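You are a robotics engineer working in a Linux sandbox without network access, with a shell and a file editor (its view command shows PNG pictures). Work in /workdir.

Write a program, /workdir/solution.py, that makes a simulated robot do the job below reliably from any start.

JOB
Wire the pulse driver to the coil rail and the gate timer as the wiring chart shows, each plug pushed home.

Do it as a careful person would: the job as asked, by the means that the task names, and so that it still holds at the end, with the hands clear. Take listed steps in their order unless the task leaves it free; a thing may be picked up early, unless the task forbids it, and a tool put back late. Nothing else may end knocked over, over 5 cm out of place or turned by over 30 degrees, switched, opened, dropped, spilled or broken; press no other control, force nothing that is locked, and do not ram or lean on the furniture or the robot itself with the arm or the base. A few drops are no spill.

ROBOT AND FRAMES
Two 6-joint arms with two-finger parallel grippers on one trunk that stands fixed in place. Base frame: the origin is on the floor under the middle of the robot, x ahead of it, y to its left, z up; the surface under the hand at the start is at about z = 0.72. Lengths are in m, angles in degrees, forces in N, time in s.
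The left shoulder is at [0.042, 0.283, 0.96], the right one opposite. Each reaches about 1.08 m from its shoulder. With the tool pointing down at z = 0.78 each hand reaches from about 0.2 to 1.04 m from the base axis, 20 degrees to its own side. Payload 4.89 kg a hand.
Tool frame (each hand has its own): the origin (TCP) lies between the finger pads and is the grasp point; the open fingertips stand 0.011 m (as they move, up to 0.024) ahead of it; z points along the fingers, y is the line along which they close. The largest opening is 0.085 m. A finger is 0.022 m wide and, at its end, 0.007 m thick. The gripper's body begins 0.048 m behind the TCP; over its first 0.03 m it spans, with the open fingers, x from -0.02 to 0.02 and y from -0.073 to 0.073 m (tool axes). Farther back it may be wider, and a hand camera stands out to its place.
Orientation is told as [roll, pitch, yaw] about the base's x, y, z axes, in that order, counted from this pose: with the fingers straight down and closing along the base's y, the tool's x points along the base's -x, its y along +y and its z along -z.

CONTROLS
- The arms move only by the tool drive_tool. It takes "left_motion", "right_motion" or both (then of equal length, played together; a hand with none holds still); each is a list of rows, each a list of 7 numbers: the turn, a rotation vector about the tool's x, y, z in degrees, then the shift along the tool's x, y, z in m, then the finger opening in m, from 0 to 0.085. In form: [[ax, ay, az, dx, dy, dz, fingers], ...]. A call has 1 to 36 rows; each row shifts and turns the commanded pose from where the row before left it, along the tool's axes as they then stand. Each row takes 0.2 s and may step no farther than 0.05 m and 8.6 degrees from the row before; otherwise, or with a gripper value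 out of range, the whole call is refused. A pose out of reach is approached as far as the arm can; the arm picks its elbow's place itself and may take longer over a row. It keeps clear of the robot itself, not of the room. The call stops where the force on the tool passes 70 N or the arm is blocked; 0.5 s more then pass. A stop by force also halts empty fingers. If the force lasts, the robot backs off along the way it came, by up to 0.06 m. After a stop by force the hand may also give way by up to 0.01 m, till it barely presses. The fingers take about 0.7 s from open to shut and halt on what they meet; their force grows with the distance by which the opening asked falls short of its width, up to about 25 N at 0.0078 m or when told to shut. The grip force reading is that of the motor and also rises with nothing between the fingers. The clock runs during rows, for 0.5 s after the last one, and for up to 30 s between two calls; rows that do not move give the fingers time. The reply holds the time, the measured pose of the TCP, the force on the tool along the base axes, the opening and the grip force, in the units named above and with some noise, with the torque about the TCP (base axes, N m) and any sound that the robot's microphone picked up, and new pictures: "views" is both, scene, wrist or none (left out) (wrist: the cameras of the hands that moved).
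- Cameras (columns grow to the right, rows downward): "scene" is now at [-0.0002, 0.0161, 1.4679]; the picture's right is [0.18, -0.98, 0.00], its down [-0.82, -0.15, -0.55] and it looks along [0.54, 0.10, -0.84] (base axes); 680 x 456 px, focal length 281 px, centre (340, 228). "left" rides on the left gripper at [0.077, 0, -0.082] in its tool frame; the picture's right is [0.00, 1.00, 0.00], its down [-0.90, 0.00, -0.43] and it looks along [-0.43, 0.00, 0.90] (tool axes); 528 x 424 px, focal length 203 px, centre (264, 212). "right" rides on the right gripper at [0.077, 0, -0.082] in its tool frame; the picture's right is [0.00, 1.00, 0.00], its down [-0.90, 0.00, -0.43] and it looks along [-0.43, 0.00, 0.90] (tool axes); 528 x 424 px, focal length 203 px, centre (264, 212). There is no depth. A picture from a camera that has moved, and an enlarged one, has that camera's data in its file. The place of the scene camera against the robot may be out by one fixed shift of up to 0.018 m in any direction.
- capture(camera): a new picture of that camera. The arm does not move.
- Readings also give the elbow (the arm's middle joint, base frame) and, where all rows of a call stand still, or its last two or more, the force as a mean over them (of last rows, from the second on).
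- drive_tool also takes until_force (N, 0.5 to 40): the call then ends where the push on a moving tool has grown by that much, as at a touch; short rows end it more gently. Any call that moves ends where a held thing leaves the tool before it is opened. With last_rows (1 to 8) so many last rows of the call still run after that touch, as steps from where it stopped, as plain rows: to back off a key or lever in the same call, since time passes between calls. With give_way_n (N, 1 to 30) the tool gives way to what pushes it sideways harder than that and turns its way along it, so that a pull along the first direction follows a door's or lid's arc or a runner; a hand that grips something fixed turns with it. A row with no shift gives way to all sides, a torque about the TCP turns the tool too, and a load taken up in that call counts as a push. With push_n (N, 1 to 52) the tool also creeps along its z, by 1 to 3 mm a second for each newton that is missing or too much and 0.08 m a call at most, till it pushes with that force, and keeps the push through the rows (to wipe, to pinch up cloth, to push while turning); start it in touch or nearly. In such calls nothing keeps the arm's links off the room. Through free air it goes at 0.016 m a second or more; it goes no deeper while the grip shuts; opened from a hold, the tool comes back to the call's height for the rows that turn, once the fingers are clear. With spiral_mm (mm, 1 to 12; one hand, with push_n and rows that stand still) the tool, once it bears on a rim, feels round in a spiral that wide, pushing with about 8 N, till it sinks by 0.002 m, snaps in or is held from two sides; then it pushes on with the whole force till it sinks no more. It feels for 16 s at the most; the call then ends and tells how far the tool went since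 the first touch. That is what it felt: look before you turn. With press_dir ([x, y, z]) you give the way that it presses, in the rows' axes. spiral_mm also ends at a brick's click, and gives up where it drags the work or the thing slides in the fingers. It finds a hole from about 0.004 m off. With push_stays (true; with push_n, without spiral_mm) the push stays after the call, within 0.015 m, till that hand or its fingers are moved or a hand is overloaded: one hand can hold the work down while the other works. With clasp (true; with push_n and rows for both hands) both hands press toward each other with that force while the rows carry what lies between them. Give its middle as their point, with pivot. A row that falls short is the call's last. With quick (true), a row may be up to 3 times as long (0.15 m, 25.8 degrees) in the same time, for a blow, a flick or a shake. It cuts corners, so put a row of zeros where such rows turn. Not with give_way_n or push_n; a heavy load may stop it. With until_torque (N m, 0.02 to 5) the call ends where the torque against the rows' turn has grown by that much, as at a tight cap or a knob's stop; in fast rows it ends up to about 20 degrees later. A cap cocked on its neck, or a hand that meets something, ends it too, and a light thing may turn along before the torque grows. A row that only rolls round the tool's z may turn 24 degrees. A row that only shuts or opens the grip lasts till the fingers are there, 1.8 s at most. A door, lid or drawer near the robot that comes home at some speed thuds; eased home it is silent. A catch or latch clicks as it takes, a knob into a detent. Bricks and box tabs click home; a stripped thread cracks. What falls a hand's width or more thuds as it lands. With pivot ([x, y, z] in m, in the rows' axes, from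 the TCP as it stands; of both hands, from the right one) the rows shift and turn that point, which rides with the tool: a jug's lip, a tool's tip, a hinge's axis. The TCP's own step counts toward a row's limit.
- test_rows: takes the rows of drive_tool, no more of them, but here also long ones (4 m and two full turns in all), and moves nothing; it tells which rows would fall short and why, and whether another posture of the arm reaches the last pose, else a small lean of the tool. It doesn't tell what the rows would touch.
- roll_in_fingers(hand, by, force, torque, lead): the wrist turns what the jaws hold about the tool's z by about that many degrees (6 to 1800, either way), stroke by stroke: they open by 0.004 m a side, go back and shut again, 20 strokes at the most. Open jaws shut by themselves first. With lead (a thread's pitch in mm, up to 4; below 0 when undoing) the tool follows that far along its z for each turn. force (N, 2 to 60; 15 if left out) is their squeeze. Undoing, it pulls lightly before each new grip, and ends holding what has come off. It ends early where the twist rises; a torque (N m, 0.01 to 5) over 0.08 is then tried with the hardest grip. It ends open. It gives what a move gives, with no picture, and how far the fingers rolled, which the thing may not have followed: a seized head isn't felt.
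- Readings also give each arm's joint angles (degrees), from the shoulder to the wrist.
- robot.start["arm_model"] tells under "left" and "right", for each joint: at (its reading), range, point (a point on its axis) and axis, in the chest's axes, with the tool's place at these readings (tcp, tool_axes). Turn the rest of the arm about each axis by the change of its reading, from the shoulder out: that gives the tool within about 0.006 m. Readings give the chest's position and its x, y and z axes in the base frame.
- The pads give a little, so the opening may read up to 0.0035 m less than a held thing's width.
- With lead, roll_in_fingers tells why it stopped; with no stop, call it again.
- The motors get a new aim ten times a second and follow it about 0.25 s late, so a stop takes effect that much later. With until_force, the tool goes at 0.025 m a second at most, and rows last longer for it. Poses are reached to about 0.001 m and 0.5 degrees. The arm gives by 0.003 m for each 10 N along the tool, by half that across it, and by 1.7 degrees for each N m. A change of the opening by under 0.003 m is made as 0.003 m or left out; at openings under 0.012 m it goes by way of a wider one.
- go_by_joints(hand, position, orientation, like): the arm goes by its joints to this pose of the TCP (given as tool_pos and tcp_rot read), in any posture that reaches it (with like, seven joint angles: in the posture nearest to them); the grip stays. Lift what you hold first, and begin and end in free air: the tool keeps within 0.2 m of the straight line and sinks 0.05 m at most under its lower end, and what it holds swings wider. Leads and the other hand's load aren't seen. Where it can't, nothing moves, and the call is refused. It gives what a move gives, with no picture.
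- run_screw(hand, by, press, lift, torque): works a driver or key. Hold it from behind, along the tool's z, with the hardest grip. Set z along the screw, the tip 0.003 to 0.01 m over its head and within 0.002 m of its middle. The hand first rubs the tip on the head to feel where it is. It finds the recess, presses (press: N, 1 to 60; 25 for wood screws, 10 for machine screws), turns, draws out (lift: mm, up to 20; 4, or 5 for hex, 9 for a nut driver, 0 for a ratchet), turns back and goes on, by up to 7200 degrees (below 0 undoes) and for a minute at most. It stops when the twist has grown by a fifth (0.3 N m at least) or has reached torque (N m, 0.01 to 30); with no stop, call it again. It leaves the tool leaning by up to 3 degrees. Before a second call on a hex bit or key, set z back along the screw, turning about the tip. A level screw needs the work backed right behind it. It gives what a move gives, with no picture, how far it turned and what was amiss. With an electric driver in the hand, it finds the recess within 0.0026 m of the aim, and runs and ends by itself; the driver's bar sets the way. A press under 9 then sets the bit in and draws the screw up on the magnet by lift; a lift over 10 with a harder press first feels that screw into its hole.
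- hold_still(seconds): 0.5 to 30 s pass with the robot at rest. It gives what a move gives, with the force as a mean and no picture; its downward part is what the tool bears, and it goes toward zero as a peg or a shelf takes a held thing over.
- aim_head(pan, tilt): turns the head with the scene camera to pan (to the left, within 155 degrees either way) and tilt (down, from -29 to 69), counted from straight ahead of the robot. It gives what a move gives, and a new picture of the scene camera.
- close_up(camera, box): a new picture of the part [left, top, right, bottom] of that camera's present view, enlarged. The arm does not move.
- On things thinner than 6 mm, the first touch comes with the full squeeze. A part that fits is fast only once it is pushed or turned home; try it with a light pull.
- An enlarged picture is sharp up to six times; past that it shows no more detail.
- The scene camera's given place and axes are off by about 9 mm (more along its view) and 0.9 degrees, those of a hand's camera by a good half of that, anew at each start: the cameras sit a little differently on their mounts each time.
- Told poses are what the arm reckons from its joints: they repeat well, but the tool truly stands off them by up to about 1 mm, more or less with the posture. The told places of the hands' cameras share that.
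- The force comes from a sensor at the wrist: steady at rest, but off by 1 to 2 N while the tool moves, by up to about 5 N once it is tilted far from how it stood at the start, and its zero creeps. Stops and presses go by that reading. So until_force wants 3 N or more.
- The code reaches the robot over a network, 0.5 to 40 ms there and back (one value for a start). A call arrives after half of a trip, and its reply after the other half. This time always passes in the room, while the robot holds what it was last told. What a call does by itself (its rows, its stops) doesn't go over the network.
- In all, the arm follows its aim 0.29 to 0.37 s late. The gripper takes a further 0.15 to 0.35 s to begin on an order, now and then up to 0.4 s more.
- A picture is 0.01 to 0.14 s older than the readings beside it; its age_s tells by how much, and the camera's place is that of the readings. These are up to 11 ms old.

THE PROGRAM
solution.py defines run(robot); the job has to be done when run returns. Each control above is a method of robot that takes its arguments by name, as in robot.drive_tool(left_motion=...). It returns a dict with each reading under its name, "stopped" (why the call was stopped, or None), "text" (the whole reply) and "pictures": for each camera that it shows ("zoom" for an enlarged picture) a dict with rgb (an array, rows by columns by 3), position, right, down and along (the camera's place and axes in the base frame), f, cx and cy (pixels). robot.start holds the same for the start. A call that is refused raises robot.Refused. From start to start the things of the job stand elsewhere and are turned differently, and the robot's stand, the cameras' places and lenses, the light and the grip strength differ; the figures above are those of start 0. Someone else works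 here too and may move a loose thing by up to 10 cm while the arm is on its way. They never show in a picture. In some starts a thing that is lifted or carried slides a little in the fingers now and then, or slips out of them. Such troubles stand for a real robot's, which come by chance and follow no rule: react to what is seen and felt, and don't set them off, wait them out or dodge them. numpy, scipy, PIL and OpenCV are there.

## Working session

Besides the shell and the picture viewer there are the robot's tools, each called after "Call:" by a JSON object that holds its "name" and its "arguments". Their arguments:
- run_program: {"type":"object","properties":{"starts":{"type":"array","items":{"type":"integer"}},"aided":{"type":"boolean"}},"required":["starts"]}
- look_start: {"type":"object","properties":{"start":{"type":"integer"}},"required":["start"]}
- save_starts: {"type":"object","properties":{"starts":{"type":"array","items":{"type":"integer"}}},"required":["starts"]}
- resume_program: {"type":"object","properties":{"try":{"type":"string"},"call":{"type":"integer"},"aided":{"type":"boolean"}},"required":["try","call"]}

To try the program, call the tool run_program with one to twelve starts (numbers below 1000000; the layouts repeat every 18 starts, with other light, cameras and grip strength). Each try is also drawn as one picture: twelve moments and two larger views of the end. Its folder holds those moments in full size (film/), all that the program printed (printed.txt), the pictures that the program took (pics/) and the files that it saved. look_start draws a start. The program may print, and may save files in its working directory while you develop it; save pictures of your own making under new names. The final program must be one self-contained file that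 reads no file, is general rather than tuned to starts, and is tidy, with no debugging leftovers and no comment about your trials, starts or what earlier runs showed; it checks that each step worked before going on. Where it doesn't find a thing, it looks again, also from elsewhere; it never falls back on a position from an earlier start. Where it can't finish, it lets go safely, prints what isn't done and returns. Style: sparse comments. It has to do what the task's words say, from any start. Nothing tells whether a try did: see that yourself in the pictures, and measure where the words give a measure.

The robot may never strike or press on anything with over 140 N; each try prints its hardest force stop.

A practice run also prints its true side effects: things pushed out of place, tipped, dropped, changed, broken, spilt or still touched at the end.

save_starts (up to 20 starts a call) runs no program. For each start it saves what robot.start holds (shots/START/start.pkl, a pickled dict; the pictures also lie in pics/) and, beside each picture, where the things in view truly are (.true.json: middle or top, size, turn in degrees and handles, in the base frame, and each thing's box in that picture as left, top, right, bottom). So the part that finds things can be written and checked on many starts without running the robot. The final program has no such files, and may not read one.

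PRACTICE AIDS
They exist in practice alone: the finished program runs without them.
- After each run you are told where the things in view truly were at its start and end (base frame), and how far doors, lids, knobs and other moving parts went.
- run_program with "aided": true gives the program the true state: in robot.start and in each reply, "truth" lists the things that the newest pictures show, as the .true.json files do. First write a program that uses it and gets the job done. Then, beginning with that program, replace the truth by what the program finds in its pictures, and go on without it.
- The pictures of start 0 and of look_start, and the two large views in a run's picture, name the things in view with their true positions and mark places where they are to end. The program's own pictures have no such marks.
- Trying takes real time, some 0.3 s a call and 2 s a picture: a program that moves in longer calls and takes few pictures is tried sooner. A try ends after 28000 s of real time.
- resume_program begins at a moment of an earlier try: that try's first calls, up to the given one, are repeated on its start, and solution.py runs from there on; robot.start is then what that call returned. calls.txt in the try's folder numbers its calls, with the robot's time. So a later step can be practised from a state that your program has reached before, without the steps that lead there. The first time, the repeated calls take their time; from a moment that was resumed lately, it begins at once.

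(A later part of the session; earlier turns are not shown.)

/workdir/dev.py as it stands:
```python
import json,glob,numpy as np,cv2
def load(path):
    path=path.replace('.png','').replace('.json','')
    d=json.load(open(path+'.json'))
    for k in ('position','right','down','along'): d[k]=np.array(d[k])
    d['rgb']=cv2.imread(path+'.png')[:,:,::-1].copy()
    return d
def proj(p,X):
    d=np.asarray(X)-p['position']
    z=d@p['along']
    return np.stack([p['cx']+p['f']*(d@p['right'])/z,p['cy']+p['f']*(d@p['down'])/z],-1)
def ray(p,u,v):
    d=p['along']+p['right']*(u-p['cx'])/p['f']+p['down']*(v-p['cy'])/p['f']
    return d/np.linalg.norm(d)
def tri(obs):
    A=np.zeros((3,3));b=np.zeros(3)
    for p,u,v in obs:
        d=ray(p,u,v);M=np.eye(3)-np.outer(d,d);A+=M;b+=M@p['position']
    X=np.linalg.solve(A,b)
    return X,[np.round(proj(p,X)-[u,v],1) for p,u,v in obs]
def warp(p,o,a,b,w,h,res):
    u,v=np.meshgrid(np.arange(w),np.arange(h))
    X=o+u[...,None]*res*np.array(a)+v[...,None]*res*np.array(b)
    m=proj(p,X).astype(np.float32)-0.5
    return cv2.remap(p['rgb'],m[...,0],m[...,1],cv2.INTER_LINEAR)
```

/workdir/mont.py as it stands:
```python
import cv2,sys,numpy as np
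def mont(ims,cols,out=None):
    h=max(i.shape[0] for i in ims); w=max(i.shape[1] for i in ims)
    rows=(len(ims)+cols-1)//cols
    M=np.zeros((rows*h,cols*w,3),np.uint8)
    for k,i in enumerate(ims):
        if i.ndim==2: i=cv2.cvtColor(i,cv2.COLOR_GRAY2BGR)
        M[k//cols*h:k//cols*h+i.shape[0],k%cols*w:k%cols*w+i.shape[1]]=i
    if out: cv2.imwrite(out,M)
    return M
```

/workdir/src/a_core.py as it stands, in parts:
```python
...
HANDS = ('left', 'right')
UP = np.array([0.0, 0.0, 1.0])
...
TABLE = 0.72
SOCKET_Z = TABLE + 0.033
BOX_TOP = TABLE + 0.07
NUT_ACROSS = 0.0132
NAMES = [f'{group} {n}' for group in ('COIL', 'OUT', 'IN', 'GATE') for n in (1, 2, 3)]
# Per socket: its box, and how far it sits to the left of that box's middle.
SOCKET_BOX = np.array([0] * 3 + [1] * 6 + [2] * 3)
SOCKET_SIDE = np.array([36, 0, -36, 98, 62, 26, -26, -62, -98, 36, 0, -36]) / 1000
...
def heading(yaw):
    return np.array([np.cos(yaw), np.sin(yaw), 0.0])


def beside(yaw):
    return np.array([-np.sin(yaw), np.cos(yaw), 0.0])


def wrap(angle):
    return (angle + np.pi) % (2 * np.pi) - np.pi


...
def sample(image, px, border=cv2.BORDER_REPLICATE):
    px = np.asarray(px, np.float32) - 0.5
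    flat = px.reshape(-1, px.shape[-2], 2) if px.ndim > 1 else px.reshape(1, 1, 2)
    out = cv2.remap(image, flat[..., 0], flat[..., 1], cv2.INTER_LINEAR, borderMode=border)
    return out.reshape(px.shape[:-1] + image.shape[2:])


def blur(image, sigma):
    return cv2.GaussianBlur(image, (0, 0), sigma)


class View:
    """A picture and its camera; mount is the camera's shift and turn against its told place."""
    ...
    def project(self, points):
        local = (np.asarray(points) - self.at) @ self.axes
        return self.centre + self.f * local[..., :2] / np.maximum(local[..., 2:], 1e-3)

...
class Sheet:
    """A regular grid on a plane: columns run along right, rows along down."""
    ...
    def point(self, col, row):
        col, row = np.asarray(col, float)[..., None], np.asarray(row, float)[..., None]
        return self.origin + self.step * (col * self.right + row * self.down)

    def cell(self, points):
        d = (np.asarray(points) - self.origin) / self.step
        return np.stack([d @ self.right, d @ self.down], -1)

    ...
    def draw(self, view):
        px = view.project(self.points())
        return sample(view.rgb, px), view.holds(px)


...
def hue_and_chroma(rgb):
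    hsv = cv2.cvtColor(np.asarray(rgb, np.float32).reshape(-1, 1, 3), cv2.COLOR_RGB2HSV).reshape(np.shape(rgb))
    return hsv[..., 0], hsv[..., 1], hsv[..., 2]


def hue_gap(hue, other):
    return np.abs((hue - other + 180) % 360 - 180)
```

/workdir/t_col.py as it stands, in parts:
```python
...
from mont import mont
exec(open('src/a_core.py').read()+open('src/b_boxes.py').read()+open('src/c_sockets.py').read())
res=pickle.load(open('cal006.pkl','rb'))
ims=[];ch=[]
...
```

View /workdir/v/a.png

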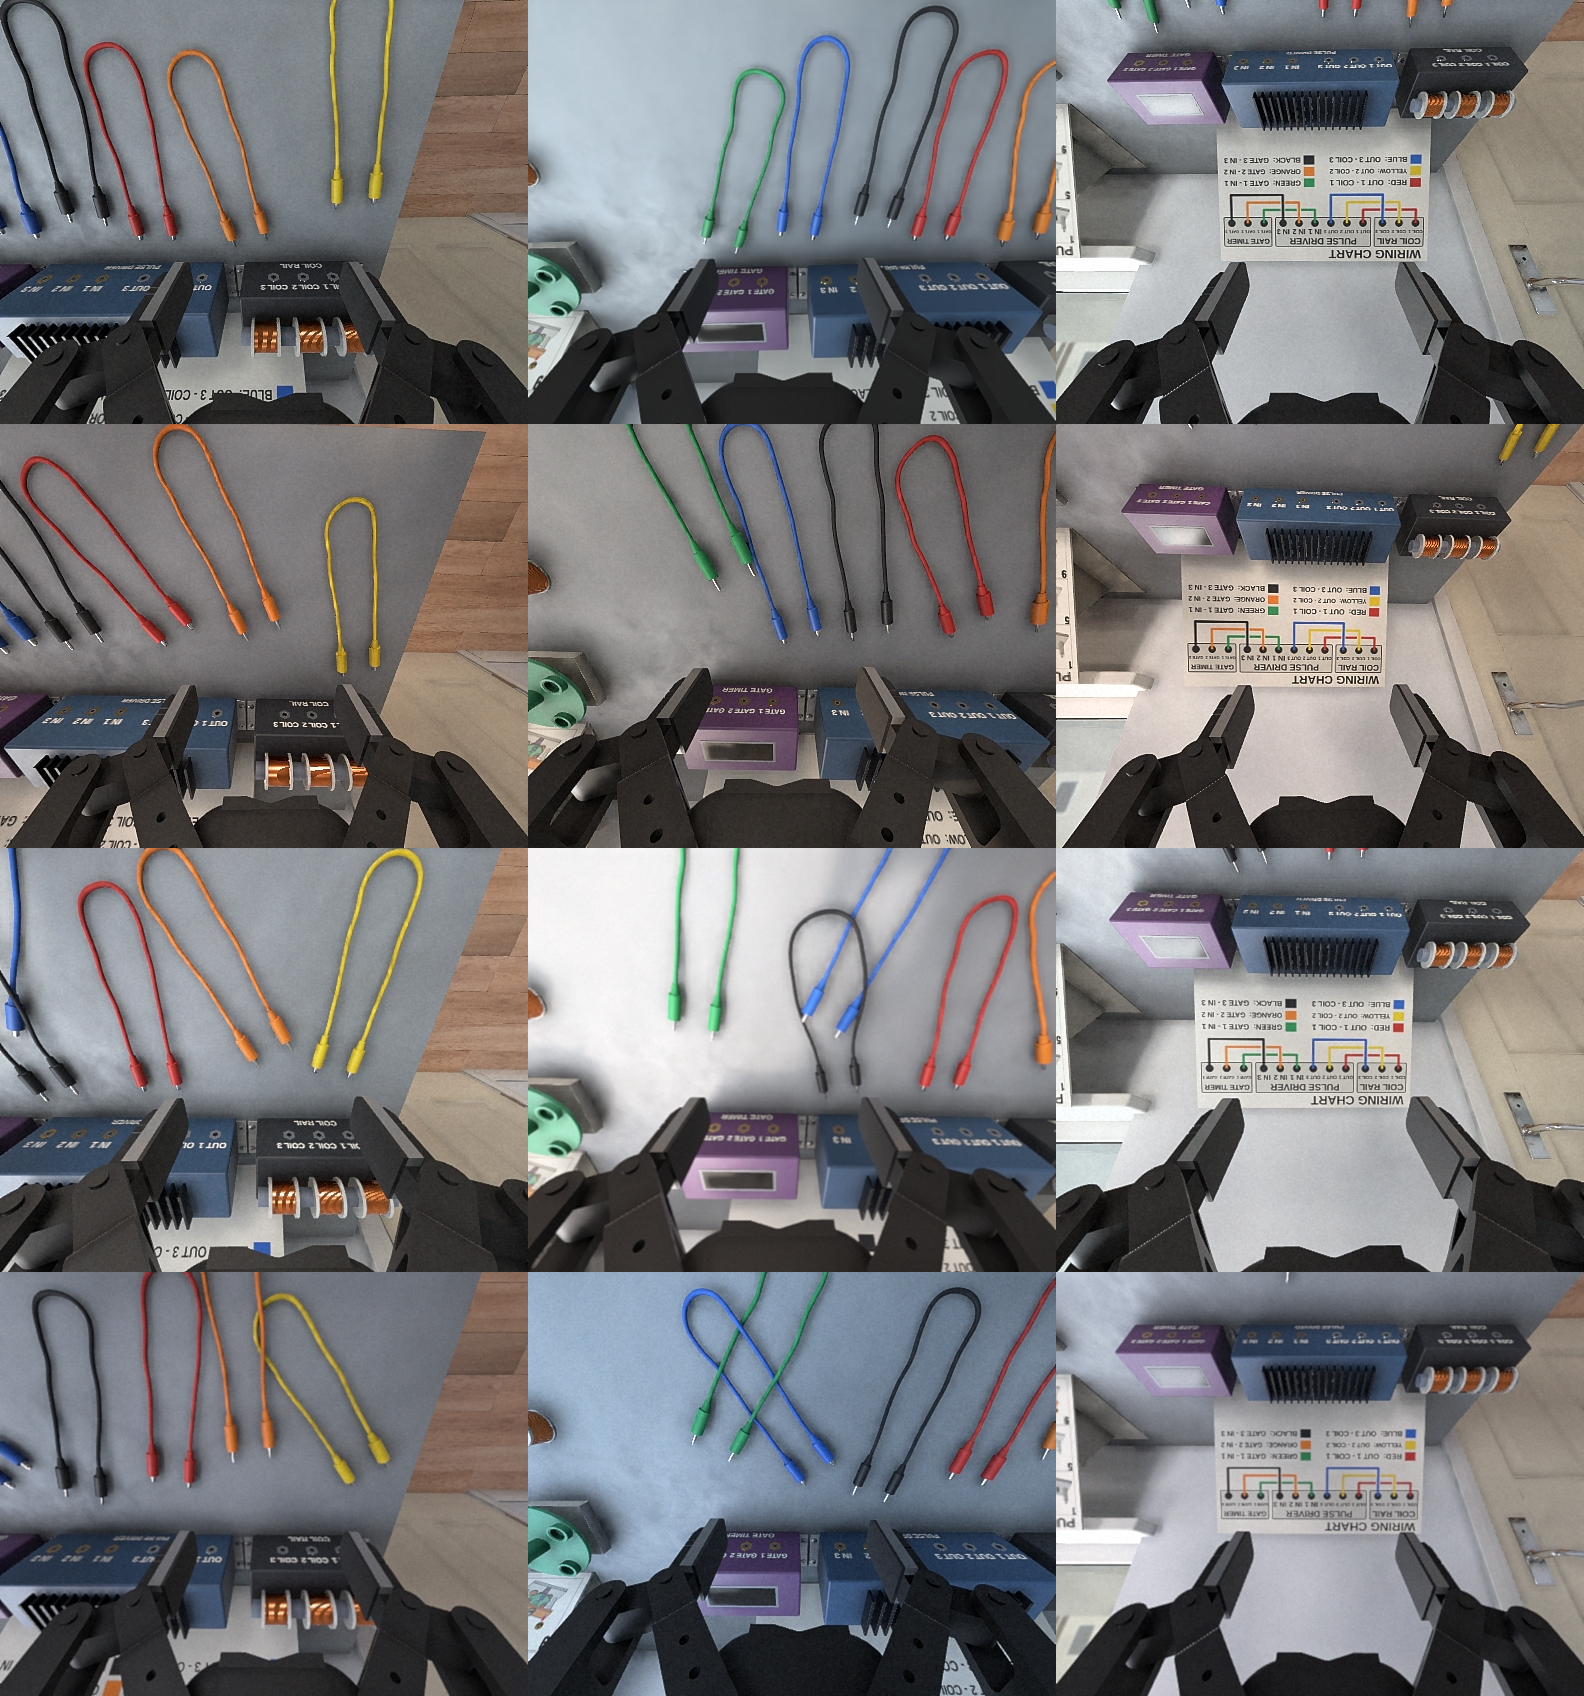

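```bash
cd /workdir; cat > src/d_leads.py <<'E'


def colour_shares(ratio, spread):
    """How much of each lead colour a cell shows, from its ratio to the background."""
    hue, _, value = hue_and_chroma(ratio)
    chroma = value - ratio.min(-1)
    share = np.clip(2.5 * chroma / np.maximum(ndimage.maximum_filter(chroma, spread), 0.4) - 0.75, 0, 1)
    gaps = np.stack([hue_gap(hue, h) for h in HUES.values()])
    shares = {c: share * (gaps.argmin(0) == k) * (gaps[k] < 25) for k, c in enumerate(HUES)}
    shares['black'] = np.clip((0.72 - value) / 0.2, 0, 1) * np.clip((0.24 - chroma) / 0.1, 0, 1)
    return {c: s.astype(np.float32) for c, s in shares.items()}


def patch(along, across):
    """Points in a plug's own axes (mm), on both sides of its axis."""
    return np.array([(a, s * b) for a in along for b in across for s in (1, -1)]) / 1000


PLUG_PATTERN = [(0.35, patch(np.linspace(-12.5, 12.5, 11), (1.5, 4.5))),
                (0.15, patch((10.5, 12.5), (1.5, 3.5))),
                (0.30, patch((-17, -20, -23), (1,))),
                (0.20, patch((-27, -31), (0.3,))),
                (-0.45, patch(np.linspace(-12, 12, 9), (7.5, 9))),
                (-0.35, patch((15.5, 17.5, 21), (1, 4))),
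                (-0.20, patch((-18, -22, -26), (6.5,)))]


class Plug:
    def __init__(self, colour, place, yaw, score):
        self.colour, self.place, self.yaw, self.score = colour, place, yaw, score

    def points(self, local):
        return self.place + local[..., :1] * heading(self.yaw) + local[..., 1:] * beside(self.yaw)


class Ground:
    """A picture laid on the table, split into the leads' colours."""

    def __init__(self, view, sheet, free):
        self.view, self.sheet = view, sheet
        rgb, seen = sheet.draw(view)
        self.seen = seen & free(sheet.points())
        rgb = np.where(self.seen[..., None], rgb, np.median(rgb[self.seen], axis=0))
        shrink = sheet.step / 0.002
        small = cv2.resize(rgb, None, fx=shrink, fy=shrink, interpolation=cv2.INTER_AREA).astype(np.uint8)
        table = cv2.resize(cv2.medianBlur(small, 35), sheet.shape[::-1]).astype(np.float32)
        ratio = (blur(rgb, 0.0005 / sheet.step) + 2) / (table + 2)
        shares = colour_shares(ratio.astype(np.float32), int(0.007 / sheet.step) | 1)
        self.shares = {c: s * self.seen for c, s in shares.items()}
        self.any = np.clip(sum(self.shares.values()), 0, 1)

    def at(self, image, points):
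        return sample(image, self.sheet.cell(points) + 0.5, cv2.BORDER_CONSTANT)

    def match(self, image, place):
        """The best place, heading and score of a plug near the given place."""
        local = np.concatenate([points for _, points in PLUG_PATTERN])
        weights = np.concatenate([np.full(len(points), w / len(points)) for w, points in PLUG_PATTERN])
        yaw = 0.0
        for shift, turn, turns in ((0.003, 15, 12), (0.001, 4, 4), (0.0003, 1, 3)):
            steps = shift * np.arange(-4, 5)
            places = place + np.array([(x, y, 0) for x in steps for y in steps])
            yaws = yaw + np.radians(turn) * np.arange(-turns, turns + 1)
            spots = np.stack([Plug(None, 0, y, 0).points(local) for y in yaws])
            scores = self.at(image, places[:, None, None] + spots) @ weights
            i, j = np.unravel_index(scores.argmax(), scores.shape)
            place, yaw = places[i], yaws[j]
        return place, wrap(yaw), scores.max()

    def plugs(self, colour):
        """The plugs of a colour that lie on the table, the surest first."""
        own, step = self.shares[colour], self.sheet.step
        image = blur(np.maximum(own, 0.5 * self.any), 0.0006 / step)
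        body = blur(own, 0.004 / step)
        peaks = np.argwhere((body == ndimage.maximum_filter(body, int(0.012 / step))) & (body > 0.5))
        tried, found = [], []
        for row, col in sorted(peaks, key=lambda p: -body[tuple(p)]):
            place = self.sheet.point(col, row)
            if len(tried) < 12 and all(np.linalg.norm(place - other) > 0.008 for other in tried):
                tried.append(place)
                found.append(Plug(colour, *self.match(image, place)))
        kept = []
        for plug in sorted(found, key=lambda p: -p.score):
            if plug.score > 0.5 and all(np.linalg.norm(plug.place - other.place) > 0.011 for other in kept):
                kept.append(plug)
        return kept
E
python3 - <<'E'
s=open('src/a_core.py').read()
s=s.replace("SOCKET_Z = TABLE + 0.033\n","SOCKET_Z = TABLE + 0.0337\nPLUG_Z = TABLE + 0.006\n")
s=s.replace("NUT_ACROSS = 0.0132\n","NUT_ACROSS = 0.0132\nHUES = {'red': 2, 'orange': 25, 'yellow': 50, 'green': 140, 'blue': 219}\nCOLOURS = (*HUES, 'black')\n")
open('src/a_core.py','w').write(s)
E
cat > t_plug.py <<'E'
import pickle,glob,sys,time,json
from dev import load
from mont import mont
exec(''.join(open(f'src/{n}.py').read() for n in ('a_core','b_boxes','c_sockets','d_leads')))
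np.set_printoptions(precision=1,suppress=True,linewidth=200)
cal=pickle.load(open('cal006.pkl','rb'))
BGR=dict(red=(0,0,255),orange=(0,140,255),yellow=(0,230,230),green=(0,200,0),blue=(255,80,0),black=(0,0,0))
ims=[];E=[]
for s,(boxes,mounts) in cal.items():
    truth=[t for c in ('left','right','scene') for t in json.load(open(f'shots/{s}/pics/000_{c}.true.json'))['things'] if 'plug' in t['name']]
    for h in HANDS:
        f=sorted(glob.glob(f'runs/006_start{s}/pics/01?_{h}.png'))[0]
        v=View(load(f),mounts[h]); t0=time.time()
        mid=boxes[1,:3].copy(); mid[2]=PLUG_Z
        sh=Sheet(mid+[-0.14,0.02+(0.1 if h=='left' else -0.1),0],-beside(0),-heading(0),0.52,0.28,0.001)
        g=Ground(v,sh,lambda P:(P[...,0]<mid[0]-0.008)&(v.project(P)[...,1]<255))
        im=np.full(sh.shape+(3,),255.0)
        for c in COLOURS: im=im*(1-g.shares[c][...,None])+g.shares[c][...,None]*np.array(BGR[c])
        im[~g.seen]=200
        im=im.astype(np.uint8)
        out=[]
        for c in COLOURS:
            for p in g.plugs(c):
                a=sh.cell(p.place);b=sh.cell(p.place+0.03*heading(p.yaw))
                cv2.line(im,tuple(int(x) for x in a),tuple(int(x) for x in b),(255,0,255),1)
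                cv2.putText(im,'%d'%(p.score*100),(int(b[0])-8,int(b[1])),0,0.4,(128,0,128),1)
                T=[t for t in truth if t['name'].startswith(c)]
                if T:
                    t=min(T,key=lambda t:np.linalg.norm(np.array(t['centre'])-p.place))
                    ctr=np.array(t['centre'])-heading(p.yaw)*(t['size'][2]-0.048)/2
                    e=(p.place-ctr)*1000
                    E.append([e@heading(p.yaw),e@beside(p.yaw),(np.degrees(p.yaw)-t['yaw']-90+90)%180-90,p.score,s])
        ims.append(im)
    print(s,'%.2f'%(time.time()-t0),end='; ')
E=np.array(E);ok=np.hypot(E[:,0],E[:,1])<8
print(len(E),ok.sum(),E[ok].mean(0),E[ok].std(0),np.abs(E[ok]).max(0),E[ok,3].min());print(E[~ok])
mont(ims,4,'v/a.png')
E
python3 t_plug.py
```

```text
0 0.26; 1 0.31; 2 0.22; 3 0.28; 4 0.23; 5 0.27; 7 0.23; 9 0.28; 11 0.36; 14 0.28; 16 0.22; 17 0.25; 191 162 [ 1.5 -0.2  0.2  0.9  7.2] [1.4 1.4 2.3 0.1 5.6] [ 7.2  7.7 18.   1.  17. ] 0.595000490219174
[[  49.8 -442.6   13.     0.5    0. ]
 [ -59.7 -252.3   26.     0.6    0. ]
 [-201.2 -146.1  -79.     0.6    1. ]
 [  21.9   -4.2   11.     0.6    1. ]
 [  54.2    1.4   -2.     0.7    1. ]
 [  14.2   -0.1   26.     0.5    1. ]
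 [ -45.3  183.   -17.     0.6    2. ]
 [ -37.9   -8.4   41.     0.5    2. ]
 [ 155.4 -152.3  -36.     0.7    3. ]
 [   8.1 -169.5  -36.     0.5    3. ]
 [ -70.2  -12.    -5.     0.6    4. ]
 [  98.    14.8  -12.     0.7    5. ]
 [ -75.3  -22.   -16.     0.6    5. ]
 [-175.6 -116.8   85.     0.5    7. ]
 [  16.8   -3.7   15.     0.6    7. ]
 [   5.6  430.3   -7.     0.6    9. ]
 [-249.3  -56.9  -77.     0.5   11. ]
 [  14.9   -4.1  -47.     0.5   11. ]
 [-380.6  -63.3   66.     0.5   11. ]
 [ 158.2 -247.1   18.     0.6   14. ]
 [  63.5   -5.2    7.     0.6   14. ]
 [  53.3    1.5   -4.     0.6   14. ]
 [-180.5 -127.7   81.     0.6   16. ]
 [-187.5 -139.9  -60.     0.6   17. ]
 [-161.8   21.   -85.     0.5   17. ]
 [  78.8    1.5    1.     0.7   17. ]
 [  29.6    7.   -14.     0.6   17. ]
 [ -65.6   13.1    9.     0.6   17. ]
 [  51.3    6.3  -10.     0.6   17. ]]
```

View /workdir/v/a.png

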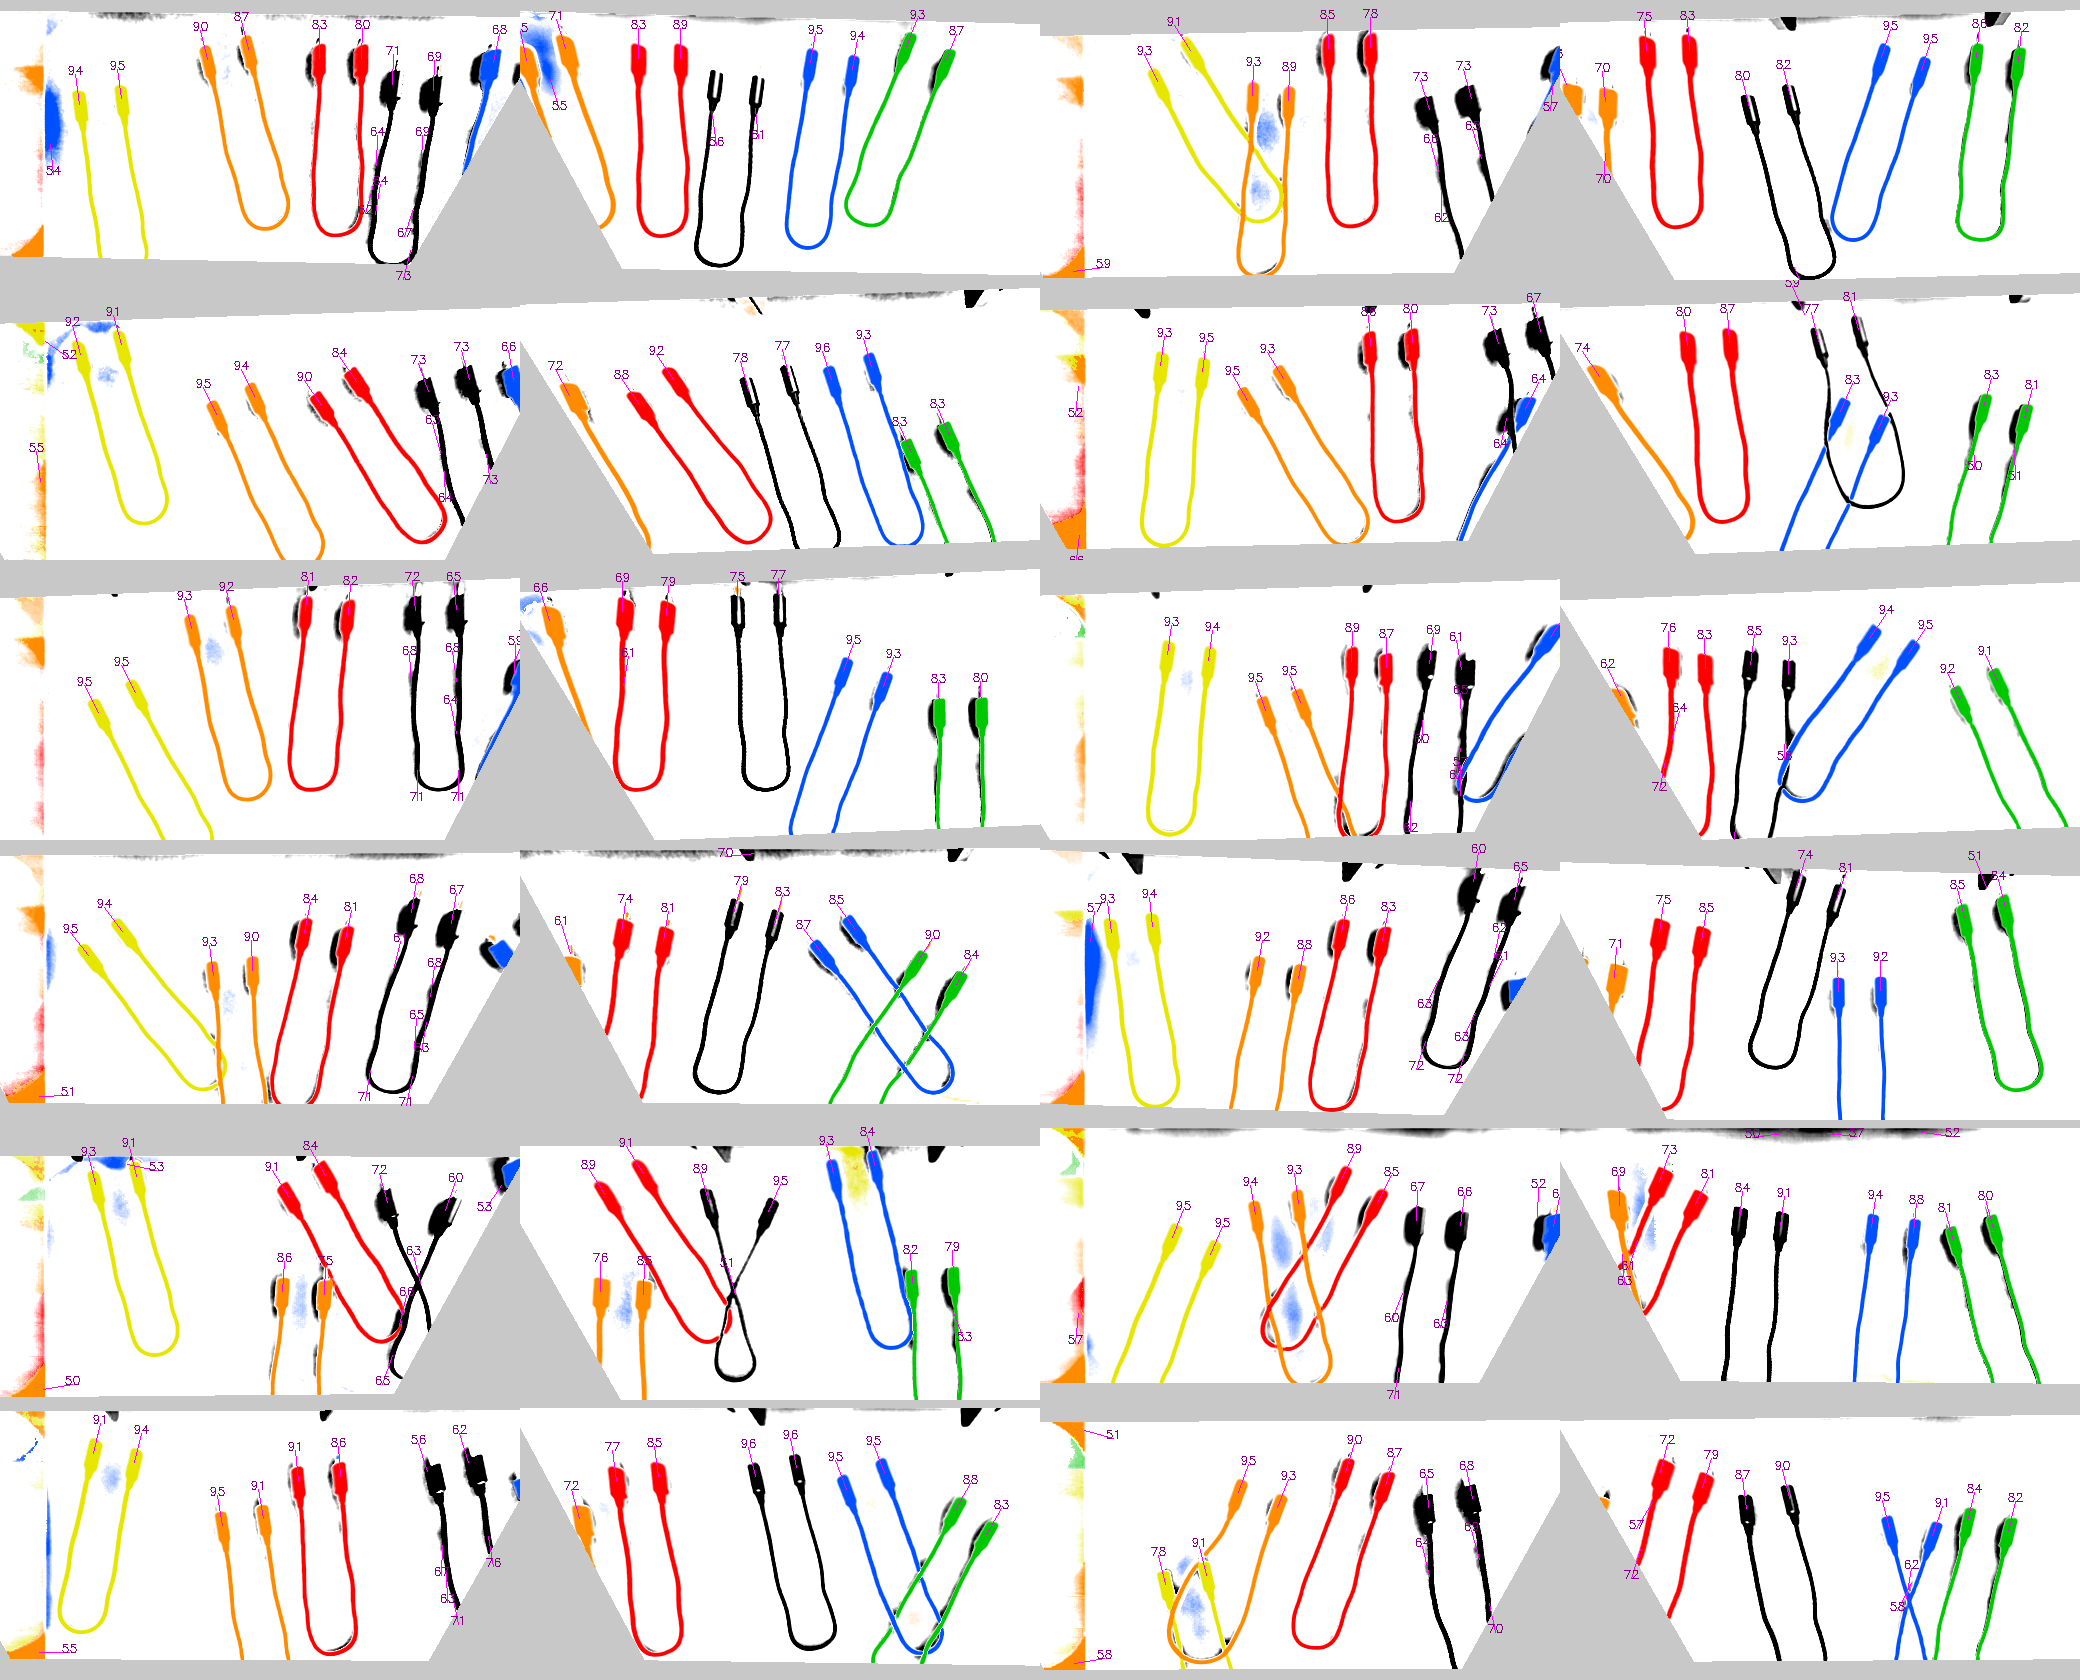

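```bash
cd /workdir; cat > t_blk.py <<'E'
import pickle,glob,sys,time,json
from dev import load
from mont import mont
exec(''.join(open(f'src/{n}.py').read() for n in ('a_core','b_boxes','c_sockets','d_leads')))
np.set_printoptions(precision=2,suppress=True,linewidth=250)
cal=pickle.load(open('cal006.pkl','rb'))
ims=[]
for s,(boxes,mounts) in cal.items():
    P=None
    for h in HANDS[::-1]:
        f=sorted(glob.glob(f'runs/006_start{s}/pics/01?_{h}.png'))[0]
        v=View(load(f),mounts[h])
        mid=boxes[1,:3].copy(); mid[2]=PLUG_Z
        if P is None:
            sh=Sheet(mid+[-0.14,0.02-0.1,0],-beside(0),-heading(0),0.52,0.28,0.001)
            g=Ground(v,sh,lambda P:(P[...,0]<mid[0]-0.008)&(v.project(P)[...,1]<255))
            P=g.plugs('black')[0]
        sh=Sheet(P.place-0.01*heading(P.yaw),-beside(P.yaw),-heading(P.yaw),0.07,0.09,0.0004)
        rgb,_=sh.draw(v); ims.append(rgb[:,:,::-1].astype(np.uint8))
        prof=sample(v.rgb,v.project(P.points(np.array([[0,b] for b in np.arange(20,-21,-2)])/1000))).max(-1)
        if s in (0,1,3,7,9,14): print(s,h,(prof/np.median(rgb.max(-1))*100).astype(int),int(np.median(rgb.max(-1))))
mont(ims,8,'v/a.png')
E
python3 t_blk.py
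```

```text
0 right [111 109 105 102  98  95  93  90  87  49  45  46  29  68  78  81  84  89  93  97 100] 140
0 left [116 117 115 120 119 116 118 116 124  47  37  14   9   7  56  55  53  57  66  73  83] 146
1 right [ 94  92  87  82  78  80  78  38  26  35  56  73  44  57  90  89  98 103 104 106 108] 138
1 left [ 74  66  51  40  30  27  18  11  15  17  21  27  40  58  69  92 110 110 112 113 112] 156
3 right [100  98  95  92  86  78  75  63  34  30  42  61  63  62  89  97  99 104 107 109 109] 136
3 left [ 91  81  69  58  42  39  20  12  15  17  21  23  28  40  66  86  94 115 113 112 111] 146
7 right [ 96  96  93  87  86  84  84  39  31  44  65  59  38  46  91  91  95  96 105 106 106] 135
7 left [ 86  82  66  41  30  24  19  13  16  20  27  44  70  73  77 109 107 110 113 111 112] 147
9 right [ 92  91  90  88  85  82  83  38  33  42  62  70  44  58  83  85  92  99 102 106 109] 107
9 left [ 86  79  68  56  47  39  19  15  18  22  30  43  63  78  72 110 108 111 113 116 120] 147
14 right [ 95  96  94  92  89  87  87  28  33  44  61  50  35  31  78  82  88  95 100 102 103] 115
14 left [ 83  75  60  41  31  25  19  13  15  19  28  45  58  61  92 108 110 113 115 116 116] 154
```

View /workdir/v/a.png

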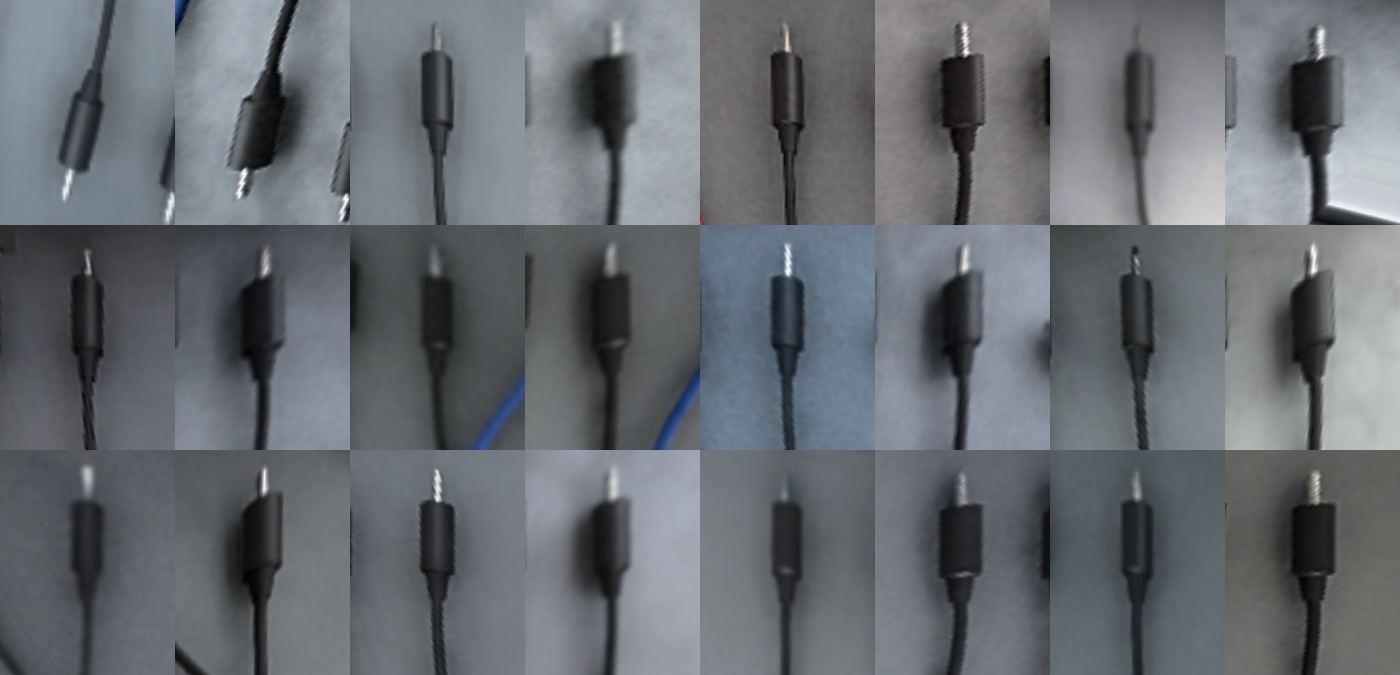

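```bash
cd /workdir; cat > t_ch.py <<'E'
import pickle,glob,sys,time,json
from dev import load
from mont import mont
exec(''.join(open(f'src/{n}.py').read() for n in ('a_core','b_boxes','c_sockets','d_leads')))
cal=pickle.load(open('cal006.pkl','rb'))
ims=[]
for s,(boxes,mounts) in cal.items():
    f=sorted(glob.glob(f'runs/006_start{s}/pics/*_left.png'))[-1]
    v=View(load(f),mounts['left'])
    mid=boxes[1,:3]
    sh=Sheet(mid+[0.2,0,0.13],-beside(0),-UP,0.5,0.32,0.001)
    ims.append(sh.draw(v)[0][:,:,::-1].astype(np.uint8))
mont(ims,4,'v/a.png')
E
python3 t_ch.py; python3 - <<'E'
import json
for s in (0,2,3,7):
  for c in ('scene','right'):
    for t in json.load(open(f'/workdir/shots/{s}/pics/000_{c}.true.json'))['things']:
        if 'plug' not in t['name'] and 'lead' not in t['name'] and c=='scene' and s==0: print(s,t)
E
```

```text
(no output)
```

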